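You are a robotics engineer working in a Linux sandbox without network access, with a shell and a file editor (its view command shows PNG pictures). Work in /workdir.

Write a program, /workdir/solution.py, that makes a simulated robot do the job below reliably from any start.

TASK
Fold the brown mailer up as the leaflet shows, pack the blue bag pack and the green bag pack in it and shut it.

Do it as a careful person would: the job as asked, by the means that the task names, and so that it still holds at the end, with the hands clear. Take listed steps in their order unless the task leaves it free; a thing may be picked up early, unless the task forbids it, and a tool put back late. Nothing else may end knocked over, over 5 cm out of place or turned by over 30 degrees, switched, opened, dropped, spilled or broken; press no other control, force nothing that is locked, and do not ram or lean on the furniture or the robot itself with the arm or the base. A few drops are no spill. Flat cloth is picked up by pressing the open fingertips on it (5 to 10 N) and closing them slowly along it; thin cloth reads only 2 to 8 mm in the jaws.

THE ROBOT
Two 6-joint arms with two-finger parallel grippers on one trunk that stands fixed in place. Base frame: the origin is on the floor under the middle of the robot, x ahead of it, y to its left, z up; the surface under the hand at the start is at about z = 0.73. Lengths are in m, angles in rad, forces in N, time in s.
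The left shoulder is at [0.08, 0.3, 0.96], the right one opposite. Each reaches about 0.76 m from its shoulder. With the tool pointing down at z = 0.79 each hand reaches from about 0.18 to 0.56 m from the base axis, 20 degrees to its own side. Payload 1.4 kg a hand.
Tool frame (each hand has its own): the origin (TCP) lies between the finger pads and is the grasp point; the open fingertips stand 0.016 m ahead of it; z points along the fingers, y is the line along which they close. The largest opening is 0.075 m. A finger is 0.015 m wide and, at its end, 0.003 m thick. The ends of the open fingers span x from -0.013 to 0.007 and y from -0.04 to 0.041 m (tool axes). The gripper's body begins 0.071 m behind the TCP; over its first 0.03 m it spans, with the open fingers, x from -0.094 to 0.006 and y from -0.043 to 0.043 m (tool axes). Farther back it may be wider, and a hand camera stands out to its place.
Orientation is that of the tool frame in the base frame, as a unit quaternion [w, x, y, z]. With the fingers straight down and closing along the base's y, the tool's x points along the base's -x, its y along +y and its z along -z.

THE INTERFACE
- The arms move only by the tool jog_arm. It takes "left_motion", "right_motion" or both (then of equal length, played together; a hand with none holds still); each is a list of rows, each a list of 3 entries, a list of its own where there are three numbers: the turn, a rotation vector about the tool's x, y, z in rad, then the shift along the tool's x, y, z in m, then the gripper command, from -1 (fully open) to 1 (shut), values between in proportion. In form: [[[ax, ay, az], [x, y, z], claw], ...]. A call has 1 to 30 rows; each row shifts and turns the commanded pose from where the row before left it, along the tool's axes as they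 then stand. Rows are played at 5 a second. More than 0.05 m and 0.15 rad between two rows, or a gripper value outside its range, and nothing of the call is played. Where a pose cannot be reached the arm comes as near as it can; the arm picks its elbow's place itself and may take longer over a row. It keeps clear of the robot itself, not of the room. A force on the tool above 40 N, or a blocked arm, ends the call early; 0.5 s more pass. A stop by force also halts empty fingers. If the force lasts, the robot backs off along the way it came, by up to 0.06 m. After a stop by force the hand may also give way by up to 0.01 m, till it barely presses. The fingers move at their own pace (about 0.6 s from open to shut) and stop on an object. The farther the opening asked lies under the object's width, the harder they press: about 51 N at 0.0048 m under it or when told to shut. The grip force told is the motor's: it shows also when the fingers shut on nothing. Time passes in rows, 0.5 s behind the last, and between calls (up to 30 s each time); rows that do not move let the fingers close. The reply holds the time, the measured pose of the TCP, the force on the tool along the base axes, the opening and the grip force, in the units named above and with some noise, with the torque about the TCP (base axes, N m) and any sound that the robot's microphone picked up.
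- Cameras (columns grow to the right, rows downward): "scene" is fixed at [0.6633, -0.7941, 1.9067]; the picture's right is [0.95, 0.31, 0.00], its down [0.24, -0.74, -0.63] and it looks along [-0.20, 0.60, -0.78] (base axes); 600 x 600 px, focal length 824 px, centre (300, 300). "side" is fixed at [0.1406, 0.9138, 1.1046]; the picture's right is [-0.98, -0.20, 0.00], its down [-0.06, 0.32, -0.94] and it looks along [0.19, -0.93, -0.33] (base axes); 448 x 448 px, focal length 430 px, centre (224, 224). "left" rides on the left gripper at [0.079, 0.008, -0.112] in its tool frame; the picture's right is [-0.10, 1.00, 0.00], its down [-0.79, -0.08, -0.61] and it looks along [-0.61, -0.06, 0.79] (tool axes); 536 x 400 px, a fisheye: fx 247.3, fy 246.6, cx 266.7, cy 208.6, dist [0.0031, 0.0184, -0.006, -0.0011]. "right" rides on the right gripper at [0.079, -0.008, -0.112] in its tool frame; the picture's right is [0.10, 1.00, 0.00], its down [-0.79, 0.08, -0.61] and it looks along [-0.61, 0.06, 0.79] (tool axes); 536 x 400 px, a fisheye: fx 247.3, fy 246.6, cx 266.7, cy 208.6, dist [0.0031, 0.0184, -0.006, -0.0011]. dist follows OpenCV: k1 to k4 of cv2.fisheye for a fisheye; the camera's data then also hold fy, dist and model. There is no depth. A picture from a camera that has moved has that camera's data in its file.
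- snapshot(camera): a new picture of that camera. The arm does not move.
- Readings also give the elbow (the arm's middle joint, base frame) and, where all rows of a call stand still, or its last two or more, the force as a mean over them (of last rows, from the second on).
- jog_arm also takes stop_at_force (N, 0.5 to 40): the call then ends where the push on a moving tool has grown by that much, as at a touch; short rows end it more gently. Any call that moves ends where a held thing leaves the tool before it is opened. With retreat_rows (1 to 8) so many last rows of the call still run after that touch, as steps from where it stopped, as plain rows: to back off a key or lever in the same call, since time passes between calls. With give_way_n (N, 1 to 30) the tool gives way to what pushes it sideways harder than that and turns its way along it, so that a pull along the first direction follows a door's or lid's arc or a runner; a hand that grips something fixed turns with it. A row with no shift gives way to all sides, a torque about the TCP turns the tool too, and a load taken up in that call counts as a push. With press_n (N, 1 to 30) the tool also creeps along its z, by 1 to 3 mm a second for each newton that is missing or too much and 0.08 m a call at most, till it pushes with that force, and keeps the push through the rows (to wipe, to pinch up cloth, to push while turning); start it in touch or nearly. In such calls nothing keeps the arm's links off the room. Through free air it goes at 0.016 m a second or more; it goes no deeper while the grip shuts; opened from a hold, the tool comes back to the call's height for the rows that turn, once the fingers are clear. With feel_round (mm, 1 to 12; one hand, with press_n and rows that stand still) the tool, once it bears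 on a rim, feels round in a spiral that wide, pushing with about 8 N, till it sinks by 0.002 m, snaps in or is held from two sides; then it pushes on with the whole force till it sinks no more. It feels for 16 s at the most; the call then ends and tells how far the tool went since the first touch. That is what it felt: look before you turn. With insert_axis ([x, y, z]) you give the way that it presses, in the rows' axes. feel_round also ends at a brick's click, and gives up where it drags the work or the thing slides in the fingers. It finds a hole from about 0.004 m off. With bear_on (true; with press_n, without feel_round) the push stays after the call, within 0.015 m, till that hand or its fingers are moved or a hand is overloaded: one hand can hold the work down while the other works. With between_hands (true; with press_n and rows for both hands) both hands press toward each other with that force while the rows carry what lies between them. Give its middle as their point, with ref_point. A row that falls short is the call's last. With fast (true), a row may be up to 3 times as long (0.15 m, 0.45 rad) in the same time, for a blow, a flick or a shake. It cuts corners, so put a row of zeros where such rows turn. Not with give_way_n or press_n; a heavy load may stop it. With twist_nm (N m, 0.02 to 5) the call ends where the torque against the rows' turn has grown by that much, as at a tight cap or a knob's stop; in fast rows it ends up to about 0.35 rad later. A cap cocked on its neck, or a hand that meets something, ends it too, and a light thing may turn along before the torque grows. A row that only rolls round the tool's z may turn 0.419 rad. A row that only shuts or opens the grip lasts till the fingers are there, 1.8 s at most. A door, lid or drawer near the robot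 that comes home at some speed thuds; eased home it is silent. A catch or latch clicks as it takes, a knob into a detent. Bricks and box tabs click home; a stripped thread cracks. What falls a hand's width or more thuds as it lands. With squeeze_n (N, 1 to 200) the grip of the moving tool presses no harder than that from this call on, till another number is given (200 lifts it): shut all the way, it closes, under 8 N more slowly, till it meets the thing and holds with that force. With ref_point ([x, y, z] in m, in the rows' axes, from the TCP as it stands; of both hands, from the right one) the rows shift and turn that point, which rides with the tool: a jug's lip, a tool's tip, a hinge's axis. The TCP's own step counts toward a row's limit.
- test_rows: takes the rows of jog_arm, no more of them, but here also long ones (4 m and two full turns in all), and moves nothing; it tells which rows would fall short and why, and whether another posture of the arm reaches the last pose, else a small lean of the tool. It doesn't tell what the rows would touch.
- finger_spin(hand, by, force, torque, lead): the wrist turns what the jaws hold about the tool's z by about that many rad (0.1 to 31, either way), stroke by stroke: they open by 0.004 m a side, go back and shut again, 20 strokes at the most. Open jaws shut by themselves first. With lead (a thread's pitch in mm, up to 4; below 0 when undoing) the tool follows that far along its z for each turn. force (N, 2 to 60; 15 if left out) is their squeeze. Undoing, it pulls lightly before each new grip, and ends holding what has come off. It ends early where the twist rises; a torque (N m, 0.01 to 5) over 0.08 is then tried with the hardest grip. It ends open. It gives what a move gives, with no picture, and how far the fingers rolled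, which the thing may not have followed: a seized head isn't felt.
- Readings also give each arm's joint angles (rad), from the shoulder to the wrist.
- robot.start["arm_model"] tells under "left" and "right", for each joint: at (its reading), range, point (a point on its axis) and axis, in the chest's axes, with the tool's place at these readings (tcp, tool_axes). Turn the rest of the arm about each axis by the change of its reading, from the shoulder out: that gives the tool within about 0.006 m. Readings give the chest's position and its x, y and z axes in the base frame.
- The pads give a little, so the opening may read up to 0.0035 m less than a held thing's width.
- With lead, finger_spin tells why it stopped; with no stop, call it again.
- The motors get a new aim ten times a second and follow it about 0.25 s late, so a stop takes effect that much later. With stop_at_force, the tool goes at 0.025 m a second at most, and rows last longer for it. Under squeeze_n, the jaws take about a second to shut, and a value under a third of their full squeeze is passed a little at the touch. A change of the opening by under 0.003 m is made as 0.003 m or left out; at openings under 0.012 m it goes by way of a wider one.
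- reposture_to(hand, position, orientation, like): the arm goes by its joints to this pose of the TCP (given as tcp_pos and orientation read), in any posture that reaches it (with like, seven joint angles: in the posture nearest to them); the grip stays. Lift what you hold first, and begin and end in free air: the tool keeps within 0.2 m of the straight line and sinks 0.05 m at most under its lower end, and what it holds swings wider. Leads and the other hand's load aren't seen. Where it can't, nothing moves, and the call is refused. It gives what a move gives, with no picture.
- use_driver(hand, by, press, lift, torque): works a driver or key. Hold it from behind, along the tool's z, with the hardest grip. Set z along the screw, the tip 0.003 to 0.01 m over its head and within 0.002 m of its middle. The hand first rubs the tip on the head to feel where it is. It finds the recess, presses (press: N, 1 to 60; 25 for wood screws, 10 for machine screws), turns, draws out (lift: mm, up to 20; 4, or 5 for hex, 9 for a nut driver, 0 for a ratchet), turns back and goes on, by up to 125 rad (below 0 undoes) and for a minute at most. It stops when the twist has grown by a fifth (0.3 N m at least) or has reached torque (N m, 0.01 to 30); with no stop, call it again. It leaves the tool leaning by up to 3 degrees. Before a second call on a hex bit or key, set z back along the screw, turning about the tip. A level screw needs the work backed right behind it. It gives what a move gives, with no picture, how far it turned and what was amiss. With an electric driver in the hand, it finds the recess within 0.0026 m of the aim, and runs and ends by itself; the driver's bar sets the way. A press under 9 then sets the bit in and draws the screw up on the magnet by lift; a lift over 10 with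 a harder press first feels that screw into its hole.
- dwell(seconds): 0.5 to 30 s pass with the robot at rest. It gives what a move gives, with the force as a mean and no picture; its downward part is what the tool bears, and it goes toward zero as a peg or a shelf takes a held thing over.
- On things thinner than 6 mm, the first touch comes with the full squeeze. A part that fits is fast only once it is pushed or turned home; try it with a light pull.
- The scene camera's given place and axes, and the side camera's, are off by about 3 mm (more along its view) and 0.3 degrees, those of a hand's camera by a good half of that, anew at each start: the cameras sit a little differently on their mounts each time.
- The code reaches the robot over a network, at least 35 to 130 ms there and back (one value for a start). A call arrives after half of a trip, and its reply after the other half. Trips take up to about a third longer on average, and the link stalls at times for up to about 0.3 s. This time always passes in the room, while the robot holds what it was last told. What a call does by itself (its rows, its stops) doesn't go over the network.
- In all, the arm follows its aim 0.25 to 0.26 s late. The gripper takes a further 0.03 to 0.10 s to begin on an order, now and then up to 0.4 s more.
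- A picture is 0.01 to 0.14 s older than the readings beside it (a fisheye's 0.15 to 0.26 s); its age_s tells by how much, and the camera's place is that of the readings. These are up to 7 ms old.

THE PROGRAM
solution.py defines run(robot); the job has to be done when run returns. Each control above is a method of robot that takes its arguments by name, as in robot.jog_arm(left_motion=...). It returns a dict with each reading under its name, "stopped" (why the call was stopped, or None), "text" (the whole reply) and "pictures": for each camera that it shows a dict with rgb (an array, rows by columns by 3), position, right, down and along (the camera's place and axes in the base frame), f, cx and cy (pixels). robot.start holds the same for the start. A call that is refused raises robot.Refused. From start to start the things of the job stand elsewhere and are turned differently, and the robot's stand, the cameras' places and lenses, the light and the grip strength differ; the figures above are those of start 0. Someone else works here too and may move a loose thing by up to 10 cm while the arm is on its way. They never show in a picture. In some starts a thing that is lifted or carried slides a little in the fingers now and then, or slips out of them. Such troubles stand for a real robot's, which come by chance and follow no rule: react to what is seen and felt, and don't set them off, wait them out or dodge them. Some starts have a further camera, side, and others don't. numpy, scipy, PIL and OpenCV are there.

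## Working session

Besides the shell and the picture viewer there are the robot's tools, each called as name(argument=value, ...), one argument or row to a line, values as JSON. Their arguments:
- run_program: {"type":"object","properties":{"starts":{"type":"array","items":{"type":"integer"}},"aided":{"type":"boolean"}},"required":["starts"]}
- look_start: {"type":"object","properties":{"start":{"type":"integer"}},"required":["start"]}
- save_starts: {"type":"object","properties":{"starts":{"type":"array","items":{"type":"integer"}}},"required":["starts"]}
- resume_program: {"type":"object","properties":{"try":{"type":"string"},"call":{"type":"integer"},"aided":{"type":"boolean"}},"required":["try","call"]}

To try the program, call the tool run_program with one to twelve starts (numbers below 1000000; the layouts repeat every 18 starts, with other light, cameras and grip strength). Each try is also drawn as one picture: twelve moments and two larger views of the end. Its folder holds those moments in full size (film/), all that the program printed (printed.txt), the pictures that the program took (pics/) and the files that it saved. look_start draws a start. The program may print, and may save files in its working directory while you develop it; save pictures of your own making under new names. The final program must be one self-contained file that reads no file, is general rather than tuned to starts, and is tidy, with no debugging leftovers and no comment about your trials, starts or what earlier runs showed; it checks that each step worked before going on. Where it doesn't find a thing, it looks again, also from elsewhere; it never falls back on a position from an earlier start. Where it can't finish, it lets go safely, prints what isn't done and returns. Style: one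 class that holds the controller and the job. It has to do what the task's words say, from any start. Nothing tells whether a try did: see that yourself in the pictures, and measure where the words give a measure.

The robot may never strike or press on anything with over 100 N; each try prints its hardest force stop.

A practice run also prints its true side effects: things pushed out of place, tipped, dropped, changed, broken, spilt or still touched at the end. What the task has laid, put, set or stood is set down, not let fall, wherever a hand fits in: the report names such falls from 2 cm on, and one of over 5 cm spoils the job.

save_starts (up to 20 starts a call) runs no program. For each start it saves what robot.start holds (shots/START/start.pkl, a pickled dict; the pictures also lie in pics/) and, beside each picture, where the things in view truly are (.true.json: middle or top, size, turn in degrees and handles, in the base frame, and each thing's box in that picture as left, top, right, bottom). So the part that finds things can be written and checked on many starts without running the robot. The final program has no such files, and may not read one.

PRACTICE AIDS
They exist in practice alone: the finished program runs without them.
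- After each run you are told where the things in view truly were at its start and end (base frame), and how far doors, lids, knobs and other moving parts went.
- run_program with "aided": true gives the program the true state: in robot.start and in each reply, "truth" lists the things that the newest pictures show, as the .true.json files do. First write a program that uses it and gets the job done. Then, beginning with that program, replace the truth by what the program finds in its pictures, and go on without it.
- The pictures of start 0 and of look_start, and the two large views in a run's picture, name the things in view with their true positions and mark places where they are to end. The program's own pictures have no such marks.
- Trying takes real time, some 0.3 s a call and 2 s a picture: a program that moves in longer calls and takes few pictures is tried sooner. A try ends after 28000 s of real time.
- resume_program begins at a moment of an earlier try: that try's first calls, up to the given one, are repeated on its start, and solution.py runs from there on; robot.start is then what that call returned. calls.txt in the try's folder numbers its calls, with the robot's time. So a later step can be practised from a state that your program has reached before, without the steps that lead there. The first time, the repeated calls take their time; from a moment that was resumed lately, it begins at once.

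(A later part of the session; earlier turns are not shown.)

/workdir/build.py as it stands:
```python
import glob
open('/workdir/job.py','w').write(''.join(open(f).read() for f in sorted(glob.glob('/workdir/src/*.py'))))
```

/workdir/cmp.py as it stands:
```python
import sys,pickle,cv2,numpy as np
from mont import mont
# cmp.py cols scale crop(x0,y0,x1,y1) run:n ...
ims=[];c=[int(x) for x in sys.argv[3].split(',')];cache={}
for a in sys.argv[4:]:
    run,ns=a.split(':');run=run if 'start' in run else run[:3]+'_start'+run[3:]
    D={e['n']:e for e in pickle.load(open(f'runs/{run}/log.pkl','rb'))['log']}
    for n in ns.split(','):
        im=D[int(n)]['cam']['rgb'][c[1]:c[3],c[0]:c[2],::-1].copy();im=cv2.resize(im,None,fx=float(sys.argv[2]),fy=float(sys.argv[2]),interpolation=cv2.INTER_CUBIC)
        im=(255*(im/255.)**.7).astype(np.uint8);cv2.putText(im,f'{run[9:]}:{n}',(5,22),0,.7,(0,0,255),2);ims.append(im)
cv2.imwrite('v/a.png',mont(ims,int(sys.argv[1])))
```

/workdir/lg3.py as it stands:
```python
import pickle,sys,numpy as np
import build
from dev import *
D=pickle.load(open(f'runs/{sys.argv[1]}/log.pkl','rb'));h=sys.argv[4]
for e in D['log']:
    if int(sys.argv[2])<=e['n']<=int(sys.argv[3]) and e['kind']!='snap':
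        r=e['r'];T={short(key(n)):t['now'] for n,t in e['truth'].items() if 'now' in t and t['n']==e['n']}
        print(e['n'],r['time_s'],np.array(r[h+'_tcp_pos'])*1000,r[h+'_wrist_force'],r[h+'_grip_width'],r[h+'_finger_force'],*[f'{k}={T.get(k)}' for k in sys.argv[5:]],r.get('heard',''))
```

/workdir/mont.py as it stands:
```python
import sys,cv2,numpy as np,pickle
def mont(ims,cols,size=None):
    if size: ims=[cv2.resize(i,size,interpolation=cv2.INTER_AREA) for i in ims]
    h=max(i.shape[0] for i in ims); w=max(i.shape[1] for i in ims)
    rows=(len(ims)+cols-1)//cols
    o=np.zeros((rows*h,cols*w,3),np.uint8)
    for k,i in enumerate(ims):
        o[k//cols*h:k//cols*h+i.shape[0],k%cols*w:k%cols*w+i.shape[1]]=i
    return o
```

```bash
cd /workdir && for r in 38 41 46 50; do grep -E "\] (pinch|wedge|grip front|WITHDRAW)|STOP" runs/074_start$r/full.txt | head -7 | cut -c1-150; echo; done; for r in runs/074*; do grep -h -E "\] (grip tuck|tuck bent)" $r/full.txt | head -2 | sed -E 's/ [LR](be|fe|i|o|t|w)=[0-9?-]+//g; s/ front=[0-9?]+//' | tr '\n' ' ' | cut -c1-220; echo; done
```

```text
[140] pinch r[-80.8  46.    6.6] F[-5.1 -3.2 12.2] w66.7 | [434  32 -62] z-0 t0 front=10
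[142] wedge l[-88.3 -65.4  11.7] F[-3.5  2.   3.7] w25.9 | [434  15 -70] z0 t0 
[143] grip front wall l[-93.4 -61.7  13.8] F[ 1.  -0.9 -2.8] w0.0 | [434  15 -70] z-0 t0 
[143] WITHDRAW the front wall is not in the jaws
[182] pinch r[-80.6  45.7   6.5] F[-4.9 -3.3 12.6] w65.0 | [436  35 -62] z-0 t0 front=10
[184] wedge l[-86.2 -64.2  12.1] F[-3.4  2.7  3.6] w25.9 | [436  35 -62] z-0 t0 front=12
[185] grip front wall l[-88.4 -66.   13. ] F[ 7.6 -2.1 -7.2] w2.4 | [436  36 -62] z-0 t0 front=24

[101] pinch r[-83.4  46.    6.3] F[-4.9 -3.7 12.2] w61.9 | [437  47 -65] z-0 t0 front=10
[103] wedge l[-87.5 -64.8  12. ] F[-3.1  0.9  3.8] w26.1 | [438  31 -71] z-0 t0 
[104] grip front wall l[-93.1 -63.1  11.3] F[ 2.3 -2.1 -3.8] w0.0 | [437  30 -71] z0 t0 
[104] WITHDRAW the front wall is not in the jaws
[133] pinch r[-84.1  47.4   6.2] F[-5.4 -3.1 11.7] w60.3 | [442  44 -63] z-0 t0 front=10
[135] wedge l[-87.2 -64.7  12.2] F[-3.3  1.4  3.3] w25.9 | [442  44 -63] z-0 t0 front=12
[136] grip front wall l[-88.  -65.5  12. ] F[ 7.8 -1.7 -5.7] w2.6 | [442  44 -63] z-0 t0 front=23

[98] pinch r[-79.9  53.    5.4] F[-4.  -2.4 11. ] w54.8 | [431  35 -60] z0 t0 
[100] wedge l[-86.2 -68.8  13.5] F[-4.1  0.7  4.4] w26.2 | [431  18 -68] z0 t0 
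[101] grip front wall l[-94.2 -64.4  14.7] F[ 1.5 -1.6 -3.3] w0.0 | [431  17 -68] z-0 t0 
[101] WITHDRAW the front wall is not in the jaws
[128] pinch r[-79.8  51.5   5.2] F[-4.1 -2.7 10.8] w55.3 | [435  39 -63] z0 t0 
[130] wedge l[-87.3 -67.2  13.2] F[-2.2  1.5  3.9] w26.0 | [434  22 -71] z0 t0 
[131] grip front wall l[-93.5 -61.9  13.5] F[ 2.8 -2.7 -2.7] w0.0 | [434  22 -71] z-0 t0 

[125] pinch l[-81.9  46.9   8.5] F[-4.1 -2.7 14.2] w66.0 | [435 -43  59] z-0 t0 front=10
[127] wedge r[-89.3 -64.4  10.1] F[-1.4  1.3  3.8] w26.1 | [435 -43  59] z-0 t0 front=12
STOP 128 stopped in row 2 (left hand): the force on the tool passed its limit at 40 N (the readings are from after the stop); the commanded pose is no
[128] WITHDRAW stopped in row 2 (left hand): the force on the tool passed its limit at 40 N (the readings are from after the stop)
[159] pinch l[-83.   47.4   7.4] F[-5.1 -3.6 13.7] w61.7 | [437 -42  60] z-0 t0 front=19
[161] wedge r[-87.8 -65.3  10. ] F[-3.4  1.4  4.6] w26.1 | [437 -42  60] z-0 t0 front=21
[162] grip front wall r[-90.4 -66.6  11.1] F[ 7.  -0.9 -7.2] w2.6 | [436 -44  58] z-0 t0 front=24

[481] grip tuck flap r[ 53.9  29.  197.3] F[0.5 1.  6.2] w1.9 | [439 -59 101] z0 t0 back=90 [483] tuck bent r[ 43.7  30.1 163.7] F[ 0.7  1.  10.1] w2.2 | [440 -65 100] z12 t13 back=90 lid=4 tuck=94 

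[395] grip tuck flap r[ 51.6  31.7 195.8] F[0.6 1.5 3. ] w2.0 | [433 -57 100] z0 t0 back=90 [397] tuck bent r[ 38.8  31.3 162.3] F[ 0.3 -0.4  9.2] w2.0 | [434 -61  99] z10 t11 back=90 lid=5 tuck=91 

[392] grip tuck flap r[ 57.7  26.6 197.1] F[0.7 1.6 4. ] w2.1 | [444 -56  99] z0 t0 back=90 [394] tuck bent r[ 40.5  27.2 161.4] F[-0.   0.5  8.4] w2.1 | [444 -62  98] z10 t11 back=90 lid=4 tuck=92 

[469] grip tuck flap r[ 51.6  29.5 194. ] F[0.7 1.6 4.2] w2.1 | [442 -53 100] z0 t0 back=90 [471] tuck bent r[ 41.   29.7 163.7] F[-0.3  0.1  9.6] w2.1 | [443 -58 100] z10 t12 back=90 lid=5 tuck=92 

[520] grip tuck flap r[ 57.6  29.5 194.4] F[0.2 1.2 3.9] w2.0 | [441 -49 101] z-0 t0 back=90 [522] tuck bent r[ 41.1  30.2 162. ] F[-0.4 -0.5  8.7] w2.2 | [442 -55 100] z10 t10 back=90 lid=4 tuck=90 

[352] grip tuck flap r[ 54.3  27.5 192.4] F[ 1.3 -0.   6. ] w2.1 | [437 -47 100] z-0 t0 back=90 [354] tuck bent r[ 45.6  28.2 161.9] F[0.1 0.1 9.1] w2.1 | [438 -53  99] z12 t13 back=90 lid=5 tuck=93 

[369] grip tuck flap r[ 50.8  28.5 193.2] F[ 2.4 -0.6  5.5] w2.2 | [441 -58 100] z-0 t0 back=90 lid=2 [371] tuck bent r[ 36.8  28.1 163.9] F[-0.3  2.1  9.6] w2.2 | [441 -63  99] z8 t9 back=90 lid=5 tuck=90 

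[402] grip tuck flap r[ 53.4  28.2 190.7] F[0.1 1.  2.7] w2.2 | [447 -46 101] z0 t0 back=90 [404] tuck bent r[ 38.7  26.8 161. ] F[-0.2 -0.7  9.7] w2.2 | [448 -50 100] z8 t9 back=90 lid=5 tuck=89 

[458] grip tuck flap r[ 53.9  28.6 192.1] F[0.9 1.2 4.4] w2.0 | [436 -60 100] z-0 t0 back=90 [460] tuck bent r[ 39.9  27.3 162.2] F[-0.2  0.   9.1] w2.3 | [436 -64  99] z8 t9 back=90 lid=5 tuck=89 

[363] grip tuck flap r[ 52.9  26.4 195.5] F[0.3 1.2 4.2] w2.2 | [453 -49 101] z-0 t0 back=90 [365] tuck bent r[ 34.7  35.7 124.4] F[-0.1  0.4  2.3] w2.8 | [443  19  83] z14 t8 back=91 lid=58 tuck=18 
```

```bash
cd /workdir && python3 cmp.py 3 1.0 150,130,560,480 07451:364,374 07450:$(grep -m1 "tuck bent" runs/074_start50/full.txt | sed -E 's/^\[([0-9]+)\].*/\1/') 2>&1 | tail -1; python3 lg3.py 074_start51 360 368 right lid tuck back; grep -E "^(36[0-8]) " runs/074_start51/calls.txt
```

```text
KeyError: 'cam'
362 1004.6 [408.1   7.3 948. ] [-0.7, 0.5, 3.9] 0.0022 58.0 lid=0.0 tuck=-0.6 back=89.7 
363 1005.5 [408.1   7.3 948. ] [-1.2, 0.1, 4.2] 0.0022 57.7 lid=0.0 tuck=-0.6 back=89.7 
364 1011.3 [399.9 -33.3 869.9] [-0.4, -0.2, 2.3] 0.0028 58.1 lid=58.0 tuck=17.9 back=91.3 
366 1023.9 [399.5 -32.9 872.9] [-1.7, -0.2, 3.1] 0.0028 57.9 lid=56.9 tuck=16.4 back=91.3 
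367 1029.3 [398.2 -80.4 973.6] [4.5, 1.3, -0.1] 0.0305 0.1 lid=25.8 tuck=13.6 back=89.8 
368 1032.5 [ 309.5 -395.6  924.6] [-3.6, 1.6, -2.1] 0.0305 0.1 lid=25.8 tuck=13.6 back=89.8 
360 996.7 s snapshot
361 996.8 s snapshot
362 1004.6 s jog_arm
363 1005.5 s jog_arm
364 1011.3 s jog_arm
365 1011.4 s snapshot
366 1023.9 s dwell
367 1029.3 s jog_arm
368 1032.5 s jog_arm
```

```bash
cd /workdir; ls; wc -l src/*
```

```text
__pycache__
blank.py
build.py
cmp.py
ctl.py
dev.py
dry.py
dry2.py
dry3.py
e1.py
e2.py
ed.py
ex.py
feas.py
fik.py
fr.py
fr2.py
job.py
kin.py
lf.sh
lg.py
lg2.py
lg3.py
lt.sh
model.py
mont.py
off.py
old
pics
runs
s1.py
s2.py
s3.py
s4.py
sc1.pkl
sc2.pkl
sets.pkl
sets2.pkl
sh.sh
shots
show.py
solution.py
src
start0
t1.py
t10.py
t11.py
t12.py
t13.py
t14.py
t15.py
t16.py
t17.py
t18.py
t19.py
t2.py
t20.py
t21.py
t22.py
t23.py
t24.py
t25.py
t3.py
t4.py
t5.py
t6.py
t7.py
t8.py
t9.py
v
vis.py
whole.py
wx.py
  216 src/0_head.py
  305 src/1_arm.py
  224 src/2_sight.py
  226 src/3_survey.py
  151 src/5_walls.py
  160 src/6_sides.py
  174 src/7_lid.py
   93 src/9_tail.py
 1549 total
```

```bash
cd /workdir; cat src/0_head.py src/1_arm.py
```

```text
"""Fold the brown mailer, pack the two bag packs in it and shut it.

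The job is described in millimetres and degrees in the mailer's own frame: the origin lies
on the table under the middle of the base, X points to the lid, Y to the left of it, Z up.
The arms are described in metres and radians in the robot's base frame.
"""
import re
from contextlib import suppress
from types import SimpleNamespace

import cv2
import numpy as np

LEFT, RIGHT = 1, -1
NAME = {LEFT: 'left', RIGHT: 'right'}
DEG = np.pi / 180
TABLE = 0.730
DOWN = np.diag([-1.0, 1.0, -1.0])

# Arm: the six moving joints, their stiffness, and the lag that friction and sag give them.
JOINTS = [0, 1, 3, 4, 5, 6]
STIFFNESS = np.array([80, 80, 80, 10, 10, 10.0])
FRICTION = np.array([0.43, 1.5, 1.0, 0.7, 0.72, 0.85]) * DEG
SAG = np.array([0, -0.3, 0, 0, 0, 0]) * DEG
MID_POSTURE = np.array([0.5, 0.8, 1.3, 0.7, 1.6, 0])

# Errors of an arm, as expected value and spread: joint offsets (6), shift and tilt of the
# shoulder (3 + 3), shift and tilt of the camera (3 + 3), backlash (6), joint scale (6).
ERROR_MEAN = np.r_[np.array([0, 1.1, 0, 0, 0, 0]) * DEG, -0.003, 0, 0, 0, -DEG, 0, np.zeros(6),
                   np.array([0.2, 0.1, 0.1, 0.2, 0.2, 0.15]) * DEG, 0, 0.005, 0.001, -0.004, -0.004, -0.002]
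ERROR_SPREAD = np.r_[np.array([0.6, 0.6, 0.7, 3.5, 1.2, 3]) * DEG, 0.02, 0.008, 0.005, np.array([0.3, 0.3, 0.5]) * DEG,
                     0.0014, 0.0014, 0.0025, [0.25 * DEG] * 3, [0.06 * DEG] * 3, [0.12 * DEG] * 3, [0.003] * 6]


def rot(vector):
    return cv2.Rodrigues(np.array(vector, float))[0]


def rotvec(R):
    v = np.array([R[2, 1] - R[1, 2], R[0, 2] - R[2, 0], R[1, 0] - R[0, 1]]) / 2
    sine, cosine = np.linalg.norm(v), (np.trace(R) - 1) / 2
    if sine < 1e-6:
        return v if cosine > 0 else cv2.Rodrigues(R)[0].ravel()
    return v * np.arctan2(sine, cosine) / sine


def quaternion_matrix(q):
    q = np.array(q, float) / np.linalg.norm(q)
    K = np.cross(np.eye(3), q[1:])
    return np.eye(3) + 2 * q[0] * K + 2 * K @ K


def matrix_quaternion(R):
    half = rotvec(R) / 2
    angle = np.linalg.norm(half)
    return [float(np.cos(angle)), *(half * np.sinc(angle / np.pi)).tolist()]


def spin(degrees):
    return rot([0, 0, degrees * DEG])


def wrap(degrees):
    return (degrees + 180) % 360 - 180


def attitude(heel, roll=0, pitch=0):
    """A hand that points down, its heel toward the given azimuth, then rolled and pitched."""
    return spin(heel) @ rot([roll * DEG, 0, 0]) @ rot([0, pitch * DEG, 0]) @ DOWN


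def fingertip(side=0, width=0):
    """The end of one finger (side +-1) or the point between both, in the tool's frame."""
    return np.array([0.5, side * (width / 2 + 1), 16.0])


def panel_table():
    """name: (parent, point on the crease, axis of the fold, outline when flat)."""
    table = {
        'base': (None, None, None, [(-54, -93), (54, -93), (54, 93), (-54, 93)]),
        'front': ('base', (-54, 0), (0, 1), [(-113, -90), (-54, -90), (-54, 90), (-113, 90)]),
        'back': ('base', (54, 0), (0, -1), [(54, -90), (113, -90), (113, 90), (54, 90)]),
        'lid': ('back', (113, 0), (0, -1), [(113, -82), (217.4, -82), (217.4, 82), (113, 82)]),
        'tuck': ('lid', (217.4, 0), (0, -1), [(217.4, -78), (253, -78), (265, -73), (269.5, -62),
                                              (269.5, 62), (265, 73), (253, 78), (217.4, 78)])}
    ear = [(57, 90), (111, 90), (110, 116), (95, 140), (60, 140), (57.5, 137)]
    wing = [(113.5, 82), (210.5, 82), (192, 132.5), (158, 132.5), (142, 122), (129, 110), (120, 98)]
    for side in (LEFT, RIGHT):
        for name, parent, crease, outline in (
                ('front ear', 'front', 90, [(-x, y) for x, y in ear[::-1]]),
                ('back ear', 'back', 90, ear),
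                ('outer', 'base', 93, [(-55.5, 93), (55.5, 93), (55.5, 152.5), (-55.5, 152.5)]),
                ('top', ('outer', side), 152.5, [(-51.5, 152.5), (51.5, 152.5), (51.5, 159), (-51.5, 159)]),
                ('inner', ('top', side), 159, [(-51.5, 159), (51.5, 159), (49, 217), (-49, 217)]),
                ('wing', 'lid', 82, wing)):
            table[name, side] = (parent, (0, side * crease), (side, 0),
                                 [(x, side * y) for x, y in outline[::side]])
    return table


def rim_points(outline, height=0, inset=0):
    """Points every few mm along an outline, and its direction at each but the corners."""
    points, directions = [], []
    corners = np.c_[outline, np.full(len(outline), height)]
    for a, b in zip(corners, np.roll(corners, -1, 0)):
        count, along = int(np.linalg.norm(b - a) / 6) + 1, (b - a) / np.linalg.norm(b - a)
        points += [a + (b - a) * i / count + inset * np.cross([0, 0, 1], along) for i in range(count)]
        directions += [along * (i > 0) for i in range(count)]
    return np.array(points), np.array(directions)


def side_folds(side, state):
    return {(part, side): angle for part, angle in zip(('outer', 'top', 'inner'), state)}


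def panel_poses(angles):
    """Turn and shift that take each panel from the flat blank to its folded place."""
    poses = {'base': (np.eye(3), np.array([0, 0, 1.5]))}
    for name, (parent, crease, axis, _) in list(PANELS.items())[1:]:
        (R, t), fold, crease = poses[parent], rot(np.r_[axis, 0] * angles[name] * DEG), np.r_[crease, 0]
        poses[name] = R @ fold, R @ (crease - fold @ crease) + t
    return poses


def flat_shape(points, margin=0):
    """Which points (X, Y) lie on the flat blank, grown by a margin."""
    image = np.zeros((700, 700), np.uint8)
    for *_, outline in PANELS.values():
        cv2.fillPoly(image, [np.round(np.add(outline, 350)).astype(np.int32)], 1)
    image = cv2.morphologyEx(image, cv2.MORPH_CLOSE, np.ones((5, 5)))
    depth = cv2.distanceTransform(image, cv2.DIST_L2, 5) - cv2.distanceTransform(1 - image, cv2.DIST_L2, 5)
    index = np.clip(np.round(points[..., :2] + 350), 0, 699).astype(int)
    return depth[index[..., 1], index[..., 0]] > -margin


def project(view, points):
    """Pixels of points given in mm in the base frame, with z counted from the table."""
    x, y, z = np.moveaxis((points - view.origin) @ view.axes, -1, 0)
    lens = view.lens
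    if lens.get('model') == 'fisheye':
        radius = np.hypot(x, y) + 1e-9
        angle = np.minimum(np.arctan2(radius, z), 1.6)
        scale = angle * np.polyval([*lens['dist'][::-1], 1], angle ** 2) / radius
    else:
        scale = 1 / np.maximum(z, 1)
    return np.stack([lens['cx'] + lens['f'] * x * scale, lens['cy'] + lens.get('fy', lens['f']) * y * scale], -1)


def pixel_rays(view, step):
    """The direction, near enough, in which every few pixels look."""
    lens = view.lens
    v, u = np.mgrid[step // 2:view.light.shape[0]:step, step // 2:view.light.shape[1]:step]
    x, y = (u - lens['cx']) / lens['f'], (v - lens['cy']) / lens['f']
    radius = np.hypot(x, y) + 1e-9
    angle = radius if lens.get('model') == 'fisheye' else np.arctan(radius)
    return np.stack([x / radius * np.sin(angle), y / radius * np.sin(angle), np.cos(angle)], -1) @ view.axes.T


def sample(image, pixels):
    """The image at pixels (rows x columns x 2), NaN outside it."""
    return cv2.remap(image, pixels.astype(np.float32), None, cv2.INTER_LINEAR, borderValue=(np.nan,) * 4)


def silhouette(view, rims):
    """The pixels that the panels with these rims cover."""
    cover = np.zeros(view.light.shape, np.float32)
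    ends = np.cumsum([len(points) for faces in RIMS.values() for points, _ in faces])
    for polygon in np.split(project(view, rims), ends[:-1]):
        cv2.fillPoly(cover, [np.clip(polygon * 8, -1e5, 1e5).astype(np.int32)], 1, shift=3)
    return cover


def plan_grid(step, near, far, left, height=0):
    x, y = np.meshgrid(np.arange(near, far, step), np.arange(-left, left + 1, step), indexing='ij')
    return np.stack([x, y, np.full(x.shape, height)], -1).astype(float)


def jacobian(function, x, steps):
    """The value, and its change for one step of each variable."""
    value = function(x)
    return value, np.array([(function(x + step * 0.01) - value) * 100 for step in np.diag(steps)]).T


PANELS = panel_table()
RIMS = {name: [rim_points(panel[3], face) for face in (-1.5, 1.5)] for name, panel in PANELS.items()}
PACK_TINT = {'blue': np.array([-0.5, 0, 0.5]), 'green': np.array([-1, 2, -1]) / 3}
SEATED = (90, 80, 99)
SIDE_STATES = [SEATED, (0, 0, 0), (15, 2, 2), (30, 5, 5), (50, 10, 8), (51, 35, 30), (51, 43, 55), (52, 45, 70)]
LEAN = 2.2
ATTEMPTS = 5
BLANK_MIDDLE = np.array([55.0, 0, 0])
SURVEY_TURNS = [(0, 0, -10), (-65, -30, -10), (75, 30, -10), (75, -30, 0), (30, 0, -40), (-50, 40, -30), (-85, 0, -30)]


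class Trouble(Exception):
    """A step did not go as planned."""


class MailerJob:
    def __init__(self, robot):
        self.robot = robot
        self.reading = robot.start
        self.links, self.command, self.width, self.target, self.aim = {}, {}, {}, {}, {}
        self.heading, self.load, self.error, self.sightings = {}, {}, {}, {}
        for hand, name in NAME.items():
            self.links[hand] = self.measure_links(robot.start['arm_model'][name])
            self.error[hand] = ERROR_MEAN.copy()
            self.sightings[hand] = []
            self.width[hand] = 75.0
            self.rest_here(hand)
        self.clicks, self.packs, self.adrift = 0, {}, set()
        self.place, self.held_place = np.zeros(3), np.zeros(3)
        self.angle, self.loose = dict.fromkeys(PANELS, 0.0), ()
        self.mirror, self.holder, self.attempt = 1, None, 0
        self.depth = self.limit = None

    # ------------------------------------------------------------------ kinematics

    def measure_links(self, model):
        chest = np.array([0, 0, 0.96])
        axes = np.array(model['axis'])[JOINTS]
        u, _, v = np.linalg.svd(np.array(model['tool_axes']).T)
        links = dict(at=np.array(model['at'])[JOINTS], range=np.array(model['range'])[JOINTS],
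                     points=np.array(model['point'])[JOINTS] + chest,
                     axes=axes / np.linalg.norm(axes, axis=1)[:, None],
                     tcp=np.array(model['tcp']) + chest, tool=u @ v)
        posture = np.array([0, 0.5, 1.5, 1.0, np.pi / 2, 0])
        p, R, points, axes = self.chain(links, posture)
        along = np.linalg.lstsq(np.c_[axes[4], -axes[5]], points[5] - points[4], rcond=None)[0][0]
        wrist = points[4] + axes[4] * along
        plane = np.r_[points[1:4], [wrist]] @ [1, 0, 1j] - points[0, 0]
        links.update(posture=posture, wrist=R.T @ (wrist - p), shoulder=plane[0], bones=np.diff(plane),
                     pitch=np.arctan2(R[0, 2], -R[2, 2]),
                     signs=np.sign([axes[0, 2], *-axes[1:4, 1], axes[4, 0], -axes[5, 2]]))
        return links

    @staticmethod
    def chain(links, q):
        """The tool's nominal pose, and a point on each joint's axis with its direction."""
        R, t, points, axes = np.eye(3), np.zeros(3), [], []
        for point, axis, turn in zip(links['points'], links['axes'], q - links['at']):
            points.append(R @ point + t)
            axes.append(R @ axis)
            step = rot(axis * turn)
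            R, t = R @ step, t + R @ (point - step @ point)
        return R @ links['tcp'] + t, R @ links['tool'], np.array(points), np.array(axes)

    @staticmethod
    def unchain(links, p, R):
        """Joint angles for a nominal pose, elbow up; too far a pose overstretches the elbow."""
        wrist = p + R @ links['wrist']
        out = wrist[:2] - links['points'][0, :2]
        azimuth = np.arctan2(out[1], out[0])
        M = rot([0, 0, -azimuth]) @ R
        roll, pitch = np.arcsin(np.clip(M[1, 2], -1, 1)), np.arctan2(M[0, 2], -M[2, 2])
        twist = attitude(0, roll / DEG).T @ rot([0, pitch, 0]) @ M
        pitch -= links['pitch']
        upper, fore, offset = links['bones']
        span = complex(np.hypot(*out), wrist[2]) - links['shoulder'] - offset * np.exp(1j * pitch)
        a, b = abs(upper), abs(fore)
        cosine = max((abs(span) ** 2 - a * a - b * b) / (2 * a * b), -1)
        elbow = np.arccos(cosine) if cosine < 1 else -np.sqrt(2 * cosine - 2)
        lift = np.angle(span) + np.arctan2(b * np.sin(elbow), a + b * np.cos(elbow))
        first, second = lift - np.angle(upper), lift - elbow - np.angle(fore)
        turns = [azimuth, first, second - first, pitch - second, roll, np.arctan2(twist[1, 0], twist[0, 0])]
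        return links['posture'] + links['signs'] * turns

    def true_pose(self, hand, angles, error=None):
        e = self.error[hand] if error is None else error
        links = self.links[hand]
        p, R = self.chain(links, angles + e[:6] + e[24:] * (angles - MID_POSTURE))[:2]
        tilt, root = rot(e[9:12]), links['points'][0]
        return tilt @ (p - root) + root + e[6:9], tilt @ R

    def angles_for(self, hand, p, R):
        e, links = self.error[hand], self.links[hand]
        tilt, root = rot(e[9:12]), links['points'][0]
        q = self.unchain(links, tilt.T @ (p - root - e[6:9]) + root, tilt.T @ R)
        return (q - e[:6] + e[24:] * MID_POSTURE) / (1 + e[24:])

    def slack(self, hand, angles):
        """How far the nearest joint is from its end stop."""
        low, high = self.links[hand]['range'].T
        return min((angles - low).min(), (high - angles).min())

    def balls(self, hand, angles, width):
        """Spheres (x, y, z above the table, radius; mm) that cover the hand and the arm."""
        p, R, points, _ = self.chain(self.links[hand], angles)
        finger = np.array([(0, 1, 12, 6), (-5, 2, 3, 11), (-10, 3, -8, 16), (-18, 5, -22, 23),
                           (-45, 7, -35, 21), (-15, 9, -47, 22), (-78, 9, -46, 21)]) + [0, width / 2, 0, 0]
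        half = np.vstack([finger, [(-18, 22, -72, 26), (-70, 22, -72, 26)]])
        tool = np.vstack([half, half * [1, -1, 1, 1], [(-44, 0, z, 31) for z in (-110, -145, -180)],
                          [(20, 0, -120, 10), (50, 0, -120, 10), (83, 8 * hand, -119, 18)]])
        wrist = R @ [-44, 0, -167]
        shoulder, elbow, pitch, roll = (points[1:5] - p) * 1000
        motor = (roll - wrist) / np.linalg.norm(roll - wrist)
        limbs = [(wrist + 35 * motor, wrist + 72 * motor, 2, 38), (pitch, wrist + 45 * motor, 2, 40),
                 (elbow, pitch, 7, 38), (shoulder, elbow, 7, 42)]
        balls = np.vstack([np.c_[tool[:, :3] @ R.T, tool[:, 3]]] +
                          [np.c_[np.linspace(a, b, count), [radius] * count] for a, b, count, radius in limbs])
        p_true, R_true = self.true_pose(hand, angles)
        balls[:, :3] = balls[:, :3] @ R @ R_true.T + (p_true - [0, 0, TABLE]) * 1000
        return balls

    def posture(self, hand, leg):
        return self.angles_for(hand, leg['p'] - leg['R'] @ leg['by'], leg['R'])

    def ease(self, hand, leg):
        """How comfortably the arm reaches a leg's end, clear of its stand: above 0.2 is good."""
        angles = self.posture(hand, leg)
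        x, y, z, radius = self.balls(hand, angles, leg['width'] or 0)[:-7].T
        stand = np.linalg.norm(np.clip([x - 166, np.abs(y) - 430, np.abs(z - 90) - 35], 0, None), axis=0) - radius
        return min(self.slack(hand, angles), angles[2] - 0.25, stand.min() / 100)

    def read_joints(self, hand):
        return np.array(self.reading[NAME[hand] + '_joint angles'])[JOINTS]

    def read_pose(self, hand):
        return (np.array(self.reading[NAME[hand] + '_tcp_pos']),
                quaternion_matrix(self.reading[NAME[hand] + '_orientation']))

    def read_width(self, hand):
        return self.reading[NAME[hand] + '_grip_width'] * 1000

    def sensed_pose(self, hand, q=None, lag=None, error=None):
        """Where the tool truly is, from the motors' angles and the way they are pulled."""
        if q is None:
            q = self.read_joints(hand)
            lag = self.target[hand] - q
        e = self.error[hand] if error is None else error
        return self.true_pose(hand, q - e[18:24] * np.tanh(lag / (0.6 * FRICTION)), e)

    # ---------------------------------------------------------------------- motion

    def rest_here(self, hand):
        """The robot has taken the measured pose as its command."""
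        self.command[hand] = self.read_pose(hand)
        self.target[hand] = self.read_joints(hand)
        self.aim[hand] = self.read_joints(hand)
        self.heading[hand] = np.zeros(6)
        self.load[hand] = np.zeros(6)

    def frame(self, place=None, mirror=None):
        """Axes and origin of the mailer's frame; mirrored work has its Y reversed."""
        x, y, turn = self.place if place is None else place
        return spin(turn) * [1, mirror or self.mirror, 1], np.array([x / 1000, y / 1000, TABLE])

    def leg(self, point, turn, width=None, by=fingertip(), push=(0, 0, 0), at=None,
            pace=20, rows=None, place=None, mirror=None):
        """One straight move of the tool point `by` to `point`, pushing with `push` through `at`."""
        axes, origin = self.frame(place, mirror)
        flip = np.array([1, mirror or self.mirror, 1])
        R = axes @ (attitude(*turn) if len(np.shape(turn)) == 1 else turn) * flip
        by = by * flip / 1000
        p = axes @ point / 1000 + origin
        force = axes @ push
        lever = R @ by + (0 if at is None else axes @ np.subtract(at, point) / 1000)
        return dict(p=p, R=R, width=width, by=by, load=np.r_[force, np.cross(lever, force)],
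                    pace=pace / 1000, rows=rows)

    def route(self, hand, legs):
        """Joint angles, opening and load for each row along the legs."""
        angles, width, load = self.aim[hand], self.width[hand], self.load[hand]
        steps = []
        for leg in legs:
            p0, R0 = self.true_pose(hand, angles)
            by, turn = leg['by'], rotvec(R0.T @ leg['R'])
            shift = leg['p'] - p0 - R0 @ by
            width = width if leg['width'] is None else leg['width']
            first, last = angles, self.posture(hand, leg)
            rows = leg['rows'] or int(max(np.linalg.norm(shift) / leg['pace'],
                                          np.abs(last - first).max() / (5 * leg['pace']))) + 1
            for t in np.arange(1, rows + 1) / rows:
                if leg.get('swing'):
                    angles = first + (last - first) * t
                else:
                    R = R0 @ rot(turn * t)
                    angles = self.angles_for(hand, p0 + R0 @ by + shift * t - R @ by, R)
                steps.append((angles, width, load + (leg['load'] - load) * t))
            load = leg['load']
        return steps

    def go(self, legs, rest=0, **options):
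        """Play the legs of one hand or both, and then some rows at rest."""
        routes = {hand: self.route(hand, way if isinstance(way, list) else [way]) for hand, way in legs.items()}
        if any(self.slack(hand, step[0]) < -0.05 for hand in routes for step in routes[hand]):
            self.out_of_reach(routes)
        steps = [{hand: route[min(i, len(route) - 1)] for hand, route in routes.items()}
                 for i in range(max(map(len, routes.values())) + rest)]
        while steps:
            steps = self.play(steps, options)

    def play(self, steps, options):
        """Send as many steps as fit into one call, and return those that are left."""
        rows, step_of_row = {hand: [] for hand in steps[0]}, []
        idle = {hand: (self.aim[hand], self.width[hand], self.load[hand]) for hand in NAME}
        for index, step in enumerate(steps):
            poses = {hand: self.lead(hand, *step[hand]) for hand in step}
            parts = 1 + int(max(max(np.linalg.norm(p - self.command[hand][0]) / 0.048,
                                    np.linalg.norm(rotvec(self.command[hand][1].T @ R)) / 0.145)
                                for hand, (p, R) in poses.items()))
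            if len(step_of_row) + parts > 30:
                break
            step_of_row += [index] * parts
            for left in range(parts, 0, -1):
                for hand, (p, R) in poses.items():
                    p0, R0 = self.command[hand]
                    shift, turn = (p - p0) / left, rotvec(R0.T @ R) / left
                    rows[hand].append([turn.tolist(), (R0.T @ shift).tolist(), 1 - self.width[hand] / 37.5])
                    self.command[hand] = (p0 + shift, R0 @ rot(turn))
        stop = self.send(rows, options)
        if not stop:
            return steps[step_of_row[-1] + 1:]
        brushed = re.search(r'row (\d+) \((\w+) hand\): the held thing left', stop)
        if brushed:
            index = step_of_row[min(int(brushed[1]), len(step_of_row)) - 1]
            rest = [{**idle, **step} for step in steps[index:]]
            if rest[0][LEFT if brushed[2] == 'left' else RIGHT][1] > 0:
                return rest
        raise Trouble(stop.split(';')[0])

    def out_of_reach(self, routes):
        raise Trouble('a pose is out of reach')

    def lead(self, hand, angles, width, load):
        """The pose to command so that the arm comes to `angles` and bears `load` there."""
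        links = self.links[hand]
        self.heading[hand] = np.clip(self.heading[hand] + (angles - self.aim[hand]) / (0.15 * DEG), -1, 1)
        p, _, points, axes = self.chain(links, angles)
        torque = np.cross(axes, p - points) @ load[:3] + axes @ load[3:]
        target = angles + self.heading[hand] * (FRICTION + self.error[hand][18:24]) + SAG + torque / STIFFNESS
        self.target[hand] = np.clip(target, links['range'][:, 0] + 0.01, links['range'][:, 1] - 0.01)
        self.aim[hand], self.width[hand], self.load[hand] = angles, float(width), load
        return self.chain(links, self.target[hand])[:2]

    def send(self, rows, options):
        """Make the call, and tell why it ended early, if it did."""
        self.take(self.robot.jog_arm(**{NAME[hand] + '_motion': rows[hand] for hand in rows}, **options))
        stop = self.reading['stopped'] or next((key for key in self.reading if 'out of reach' in key), None)
        if stop:
            for hand in NAME:
                self.rest_here(hand)
            self.adrift = set(NAME)
        return stop

    def take(self, reply):
        self.reading = reply
        self.clicks += str(reply.get('heard')).count('click')

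    def wait(self, seconds):
        self.take(self.robot.dwell(seconds=seconds))

    def where(self, hand):
        """The fingertips' place in the base frame, in mm with z counted from the table, and the hand's axes."""
        p, R = self.sensed_pose(hand)
        return (p - [0, 0, TABLE]) * 1000 + R @ fingertip(), R

    def gap(self, hand, leg):
        """The step in mm from the hand to the end of a leg."""
        p, R = self.sensed_pose(hand)
        return (leg['p'] - p - R @ leg['by']) * 1000

    def distance(self, hand, leg):
        return np.linalg.norm(self.gap(hand, leg))

    def shortfall(self, hand, leg):
        """The part of that step which lies along the leg's push."""
        return self.gap(hand, leg) @ leg['load'][:3] / np.linalg.norm(leg['load'][:3])

    def insist(self, hand, leg_for, force):
        """Raise a push till the hand gets near the end of its leg, and return that push."""
        for force in force + np.array([0, 1.2, 2.4, 3.6]):
            self.go({hand: leg_for(force)}, rest=1)
            self.trace(f'insist {force:.1f} {self.shortfall(hand, leg_for(force)):.1f}', hand)
            if self.shortfall(hand, leg_for(force)) < 6:
                break
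        return force

    def spot(self, point, turn, width=None, **more):
        """A leg to a place given in the base frame, in mm, with z counted from the table."""
        return self.leg(point, turn, width, place=(0, 0, 0), mirror=1, **more)

    def free(self, point, turn, width=None, **more):
        """Such a leg through free air, made joint by joint."""
        return dict(self.spot(point, turn, width, pace=35, **more), swing=True)

    def aside(self, hand, ahead=310):
        """The leg to where a hand is out of the way and its camera sees the mailer."""
        return self.free((ahead, hand * 380, 180), (0, -hand * 25, 0))

    def park(self, *hands, ahead=310):
        """Move hands aside; one whose command is in doubt after a stop gets a known one there."""
        self.go({hand: self.aside(hand, ahead) for hand in hands}, rest=3)
        for hand in self.adrift.intersection(hands):
            p, R = self.command[hand]
            with suppress(self.robot.Refused):
                self.take(self.robot.reposture_to(hand=NAME[hand], position=p.tolist(), orientation=matrix_quaternion(R),
                                                  like=self.reading[NAME[hand] + '_joint angles']))
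                self.adrift.remove(hand)

    def withdraw(self):
        """Ease off, set down a pack that is held, let go, and draw both hands back and aside."""
        hands, self.holder = sorted(NAME, key=lambda hand: hand == self.holder), None
        for hand in hands:
            tip, R = self.where(hand)
            with suppress(Trouble):
                self.go({hand: self.spot(tip, R, rows=4)})
                if self.width[hand] == 0 and self.read_width(hand) > 40:
                    self.go({hand: self.spot((*tip[:2], 5), R, pace=7)}, stop_at_force=12)
        for hand in hands:
            tip, R = self.where(hand)
            back = tip - 70 * R[:, 2] * (tip[2] < 160 or tip[1] * hand < 200)
            height = max(back[2], 150)
            legs = [self.spot(tip, R, min(self.read_width(hand) + 22, 75), rows=4), self.spot(0.7 * tip + 0.3 * back, R, pace=7),
                    self.spot(back, R, 75, pace=7), self.spot((*back[:2], height), R)]
            if back[1] * hand < 150 and self.angle['back'] > 60:
                legs += [self.spot((275, back[1], height + 20), (-hand * 65, 0, -10)), self.spot((275, hand * 150, 180), (-hand * 40,))]
            for leg in legs + [self.aside(hand)]:
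                with suppress(Trouble):
                    self.go({hand: leg}, squeeze_n=200)
```

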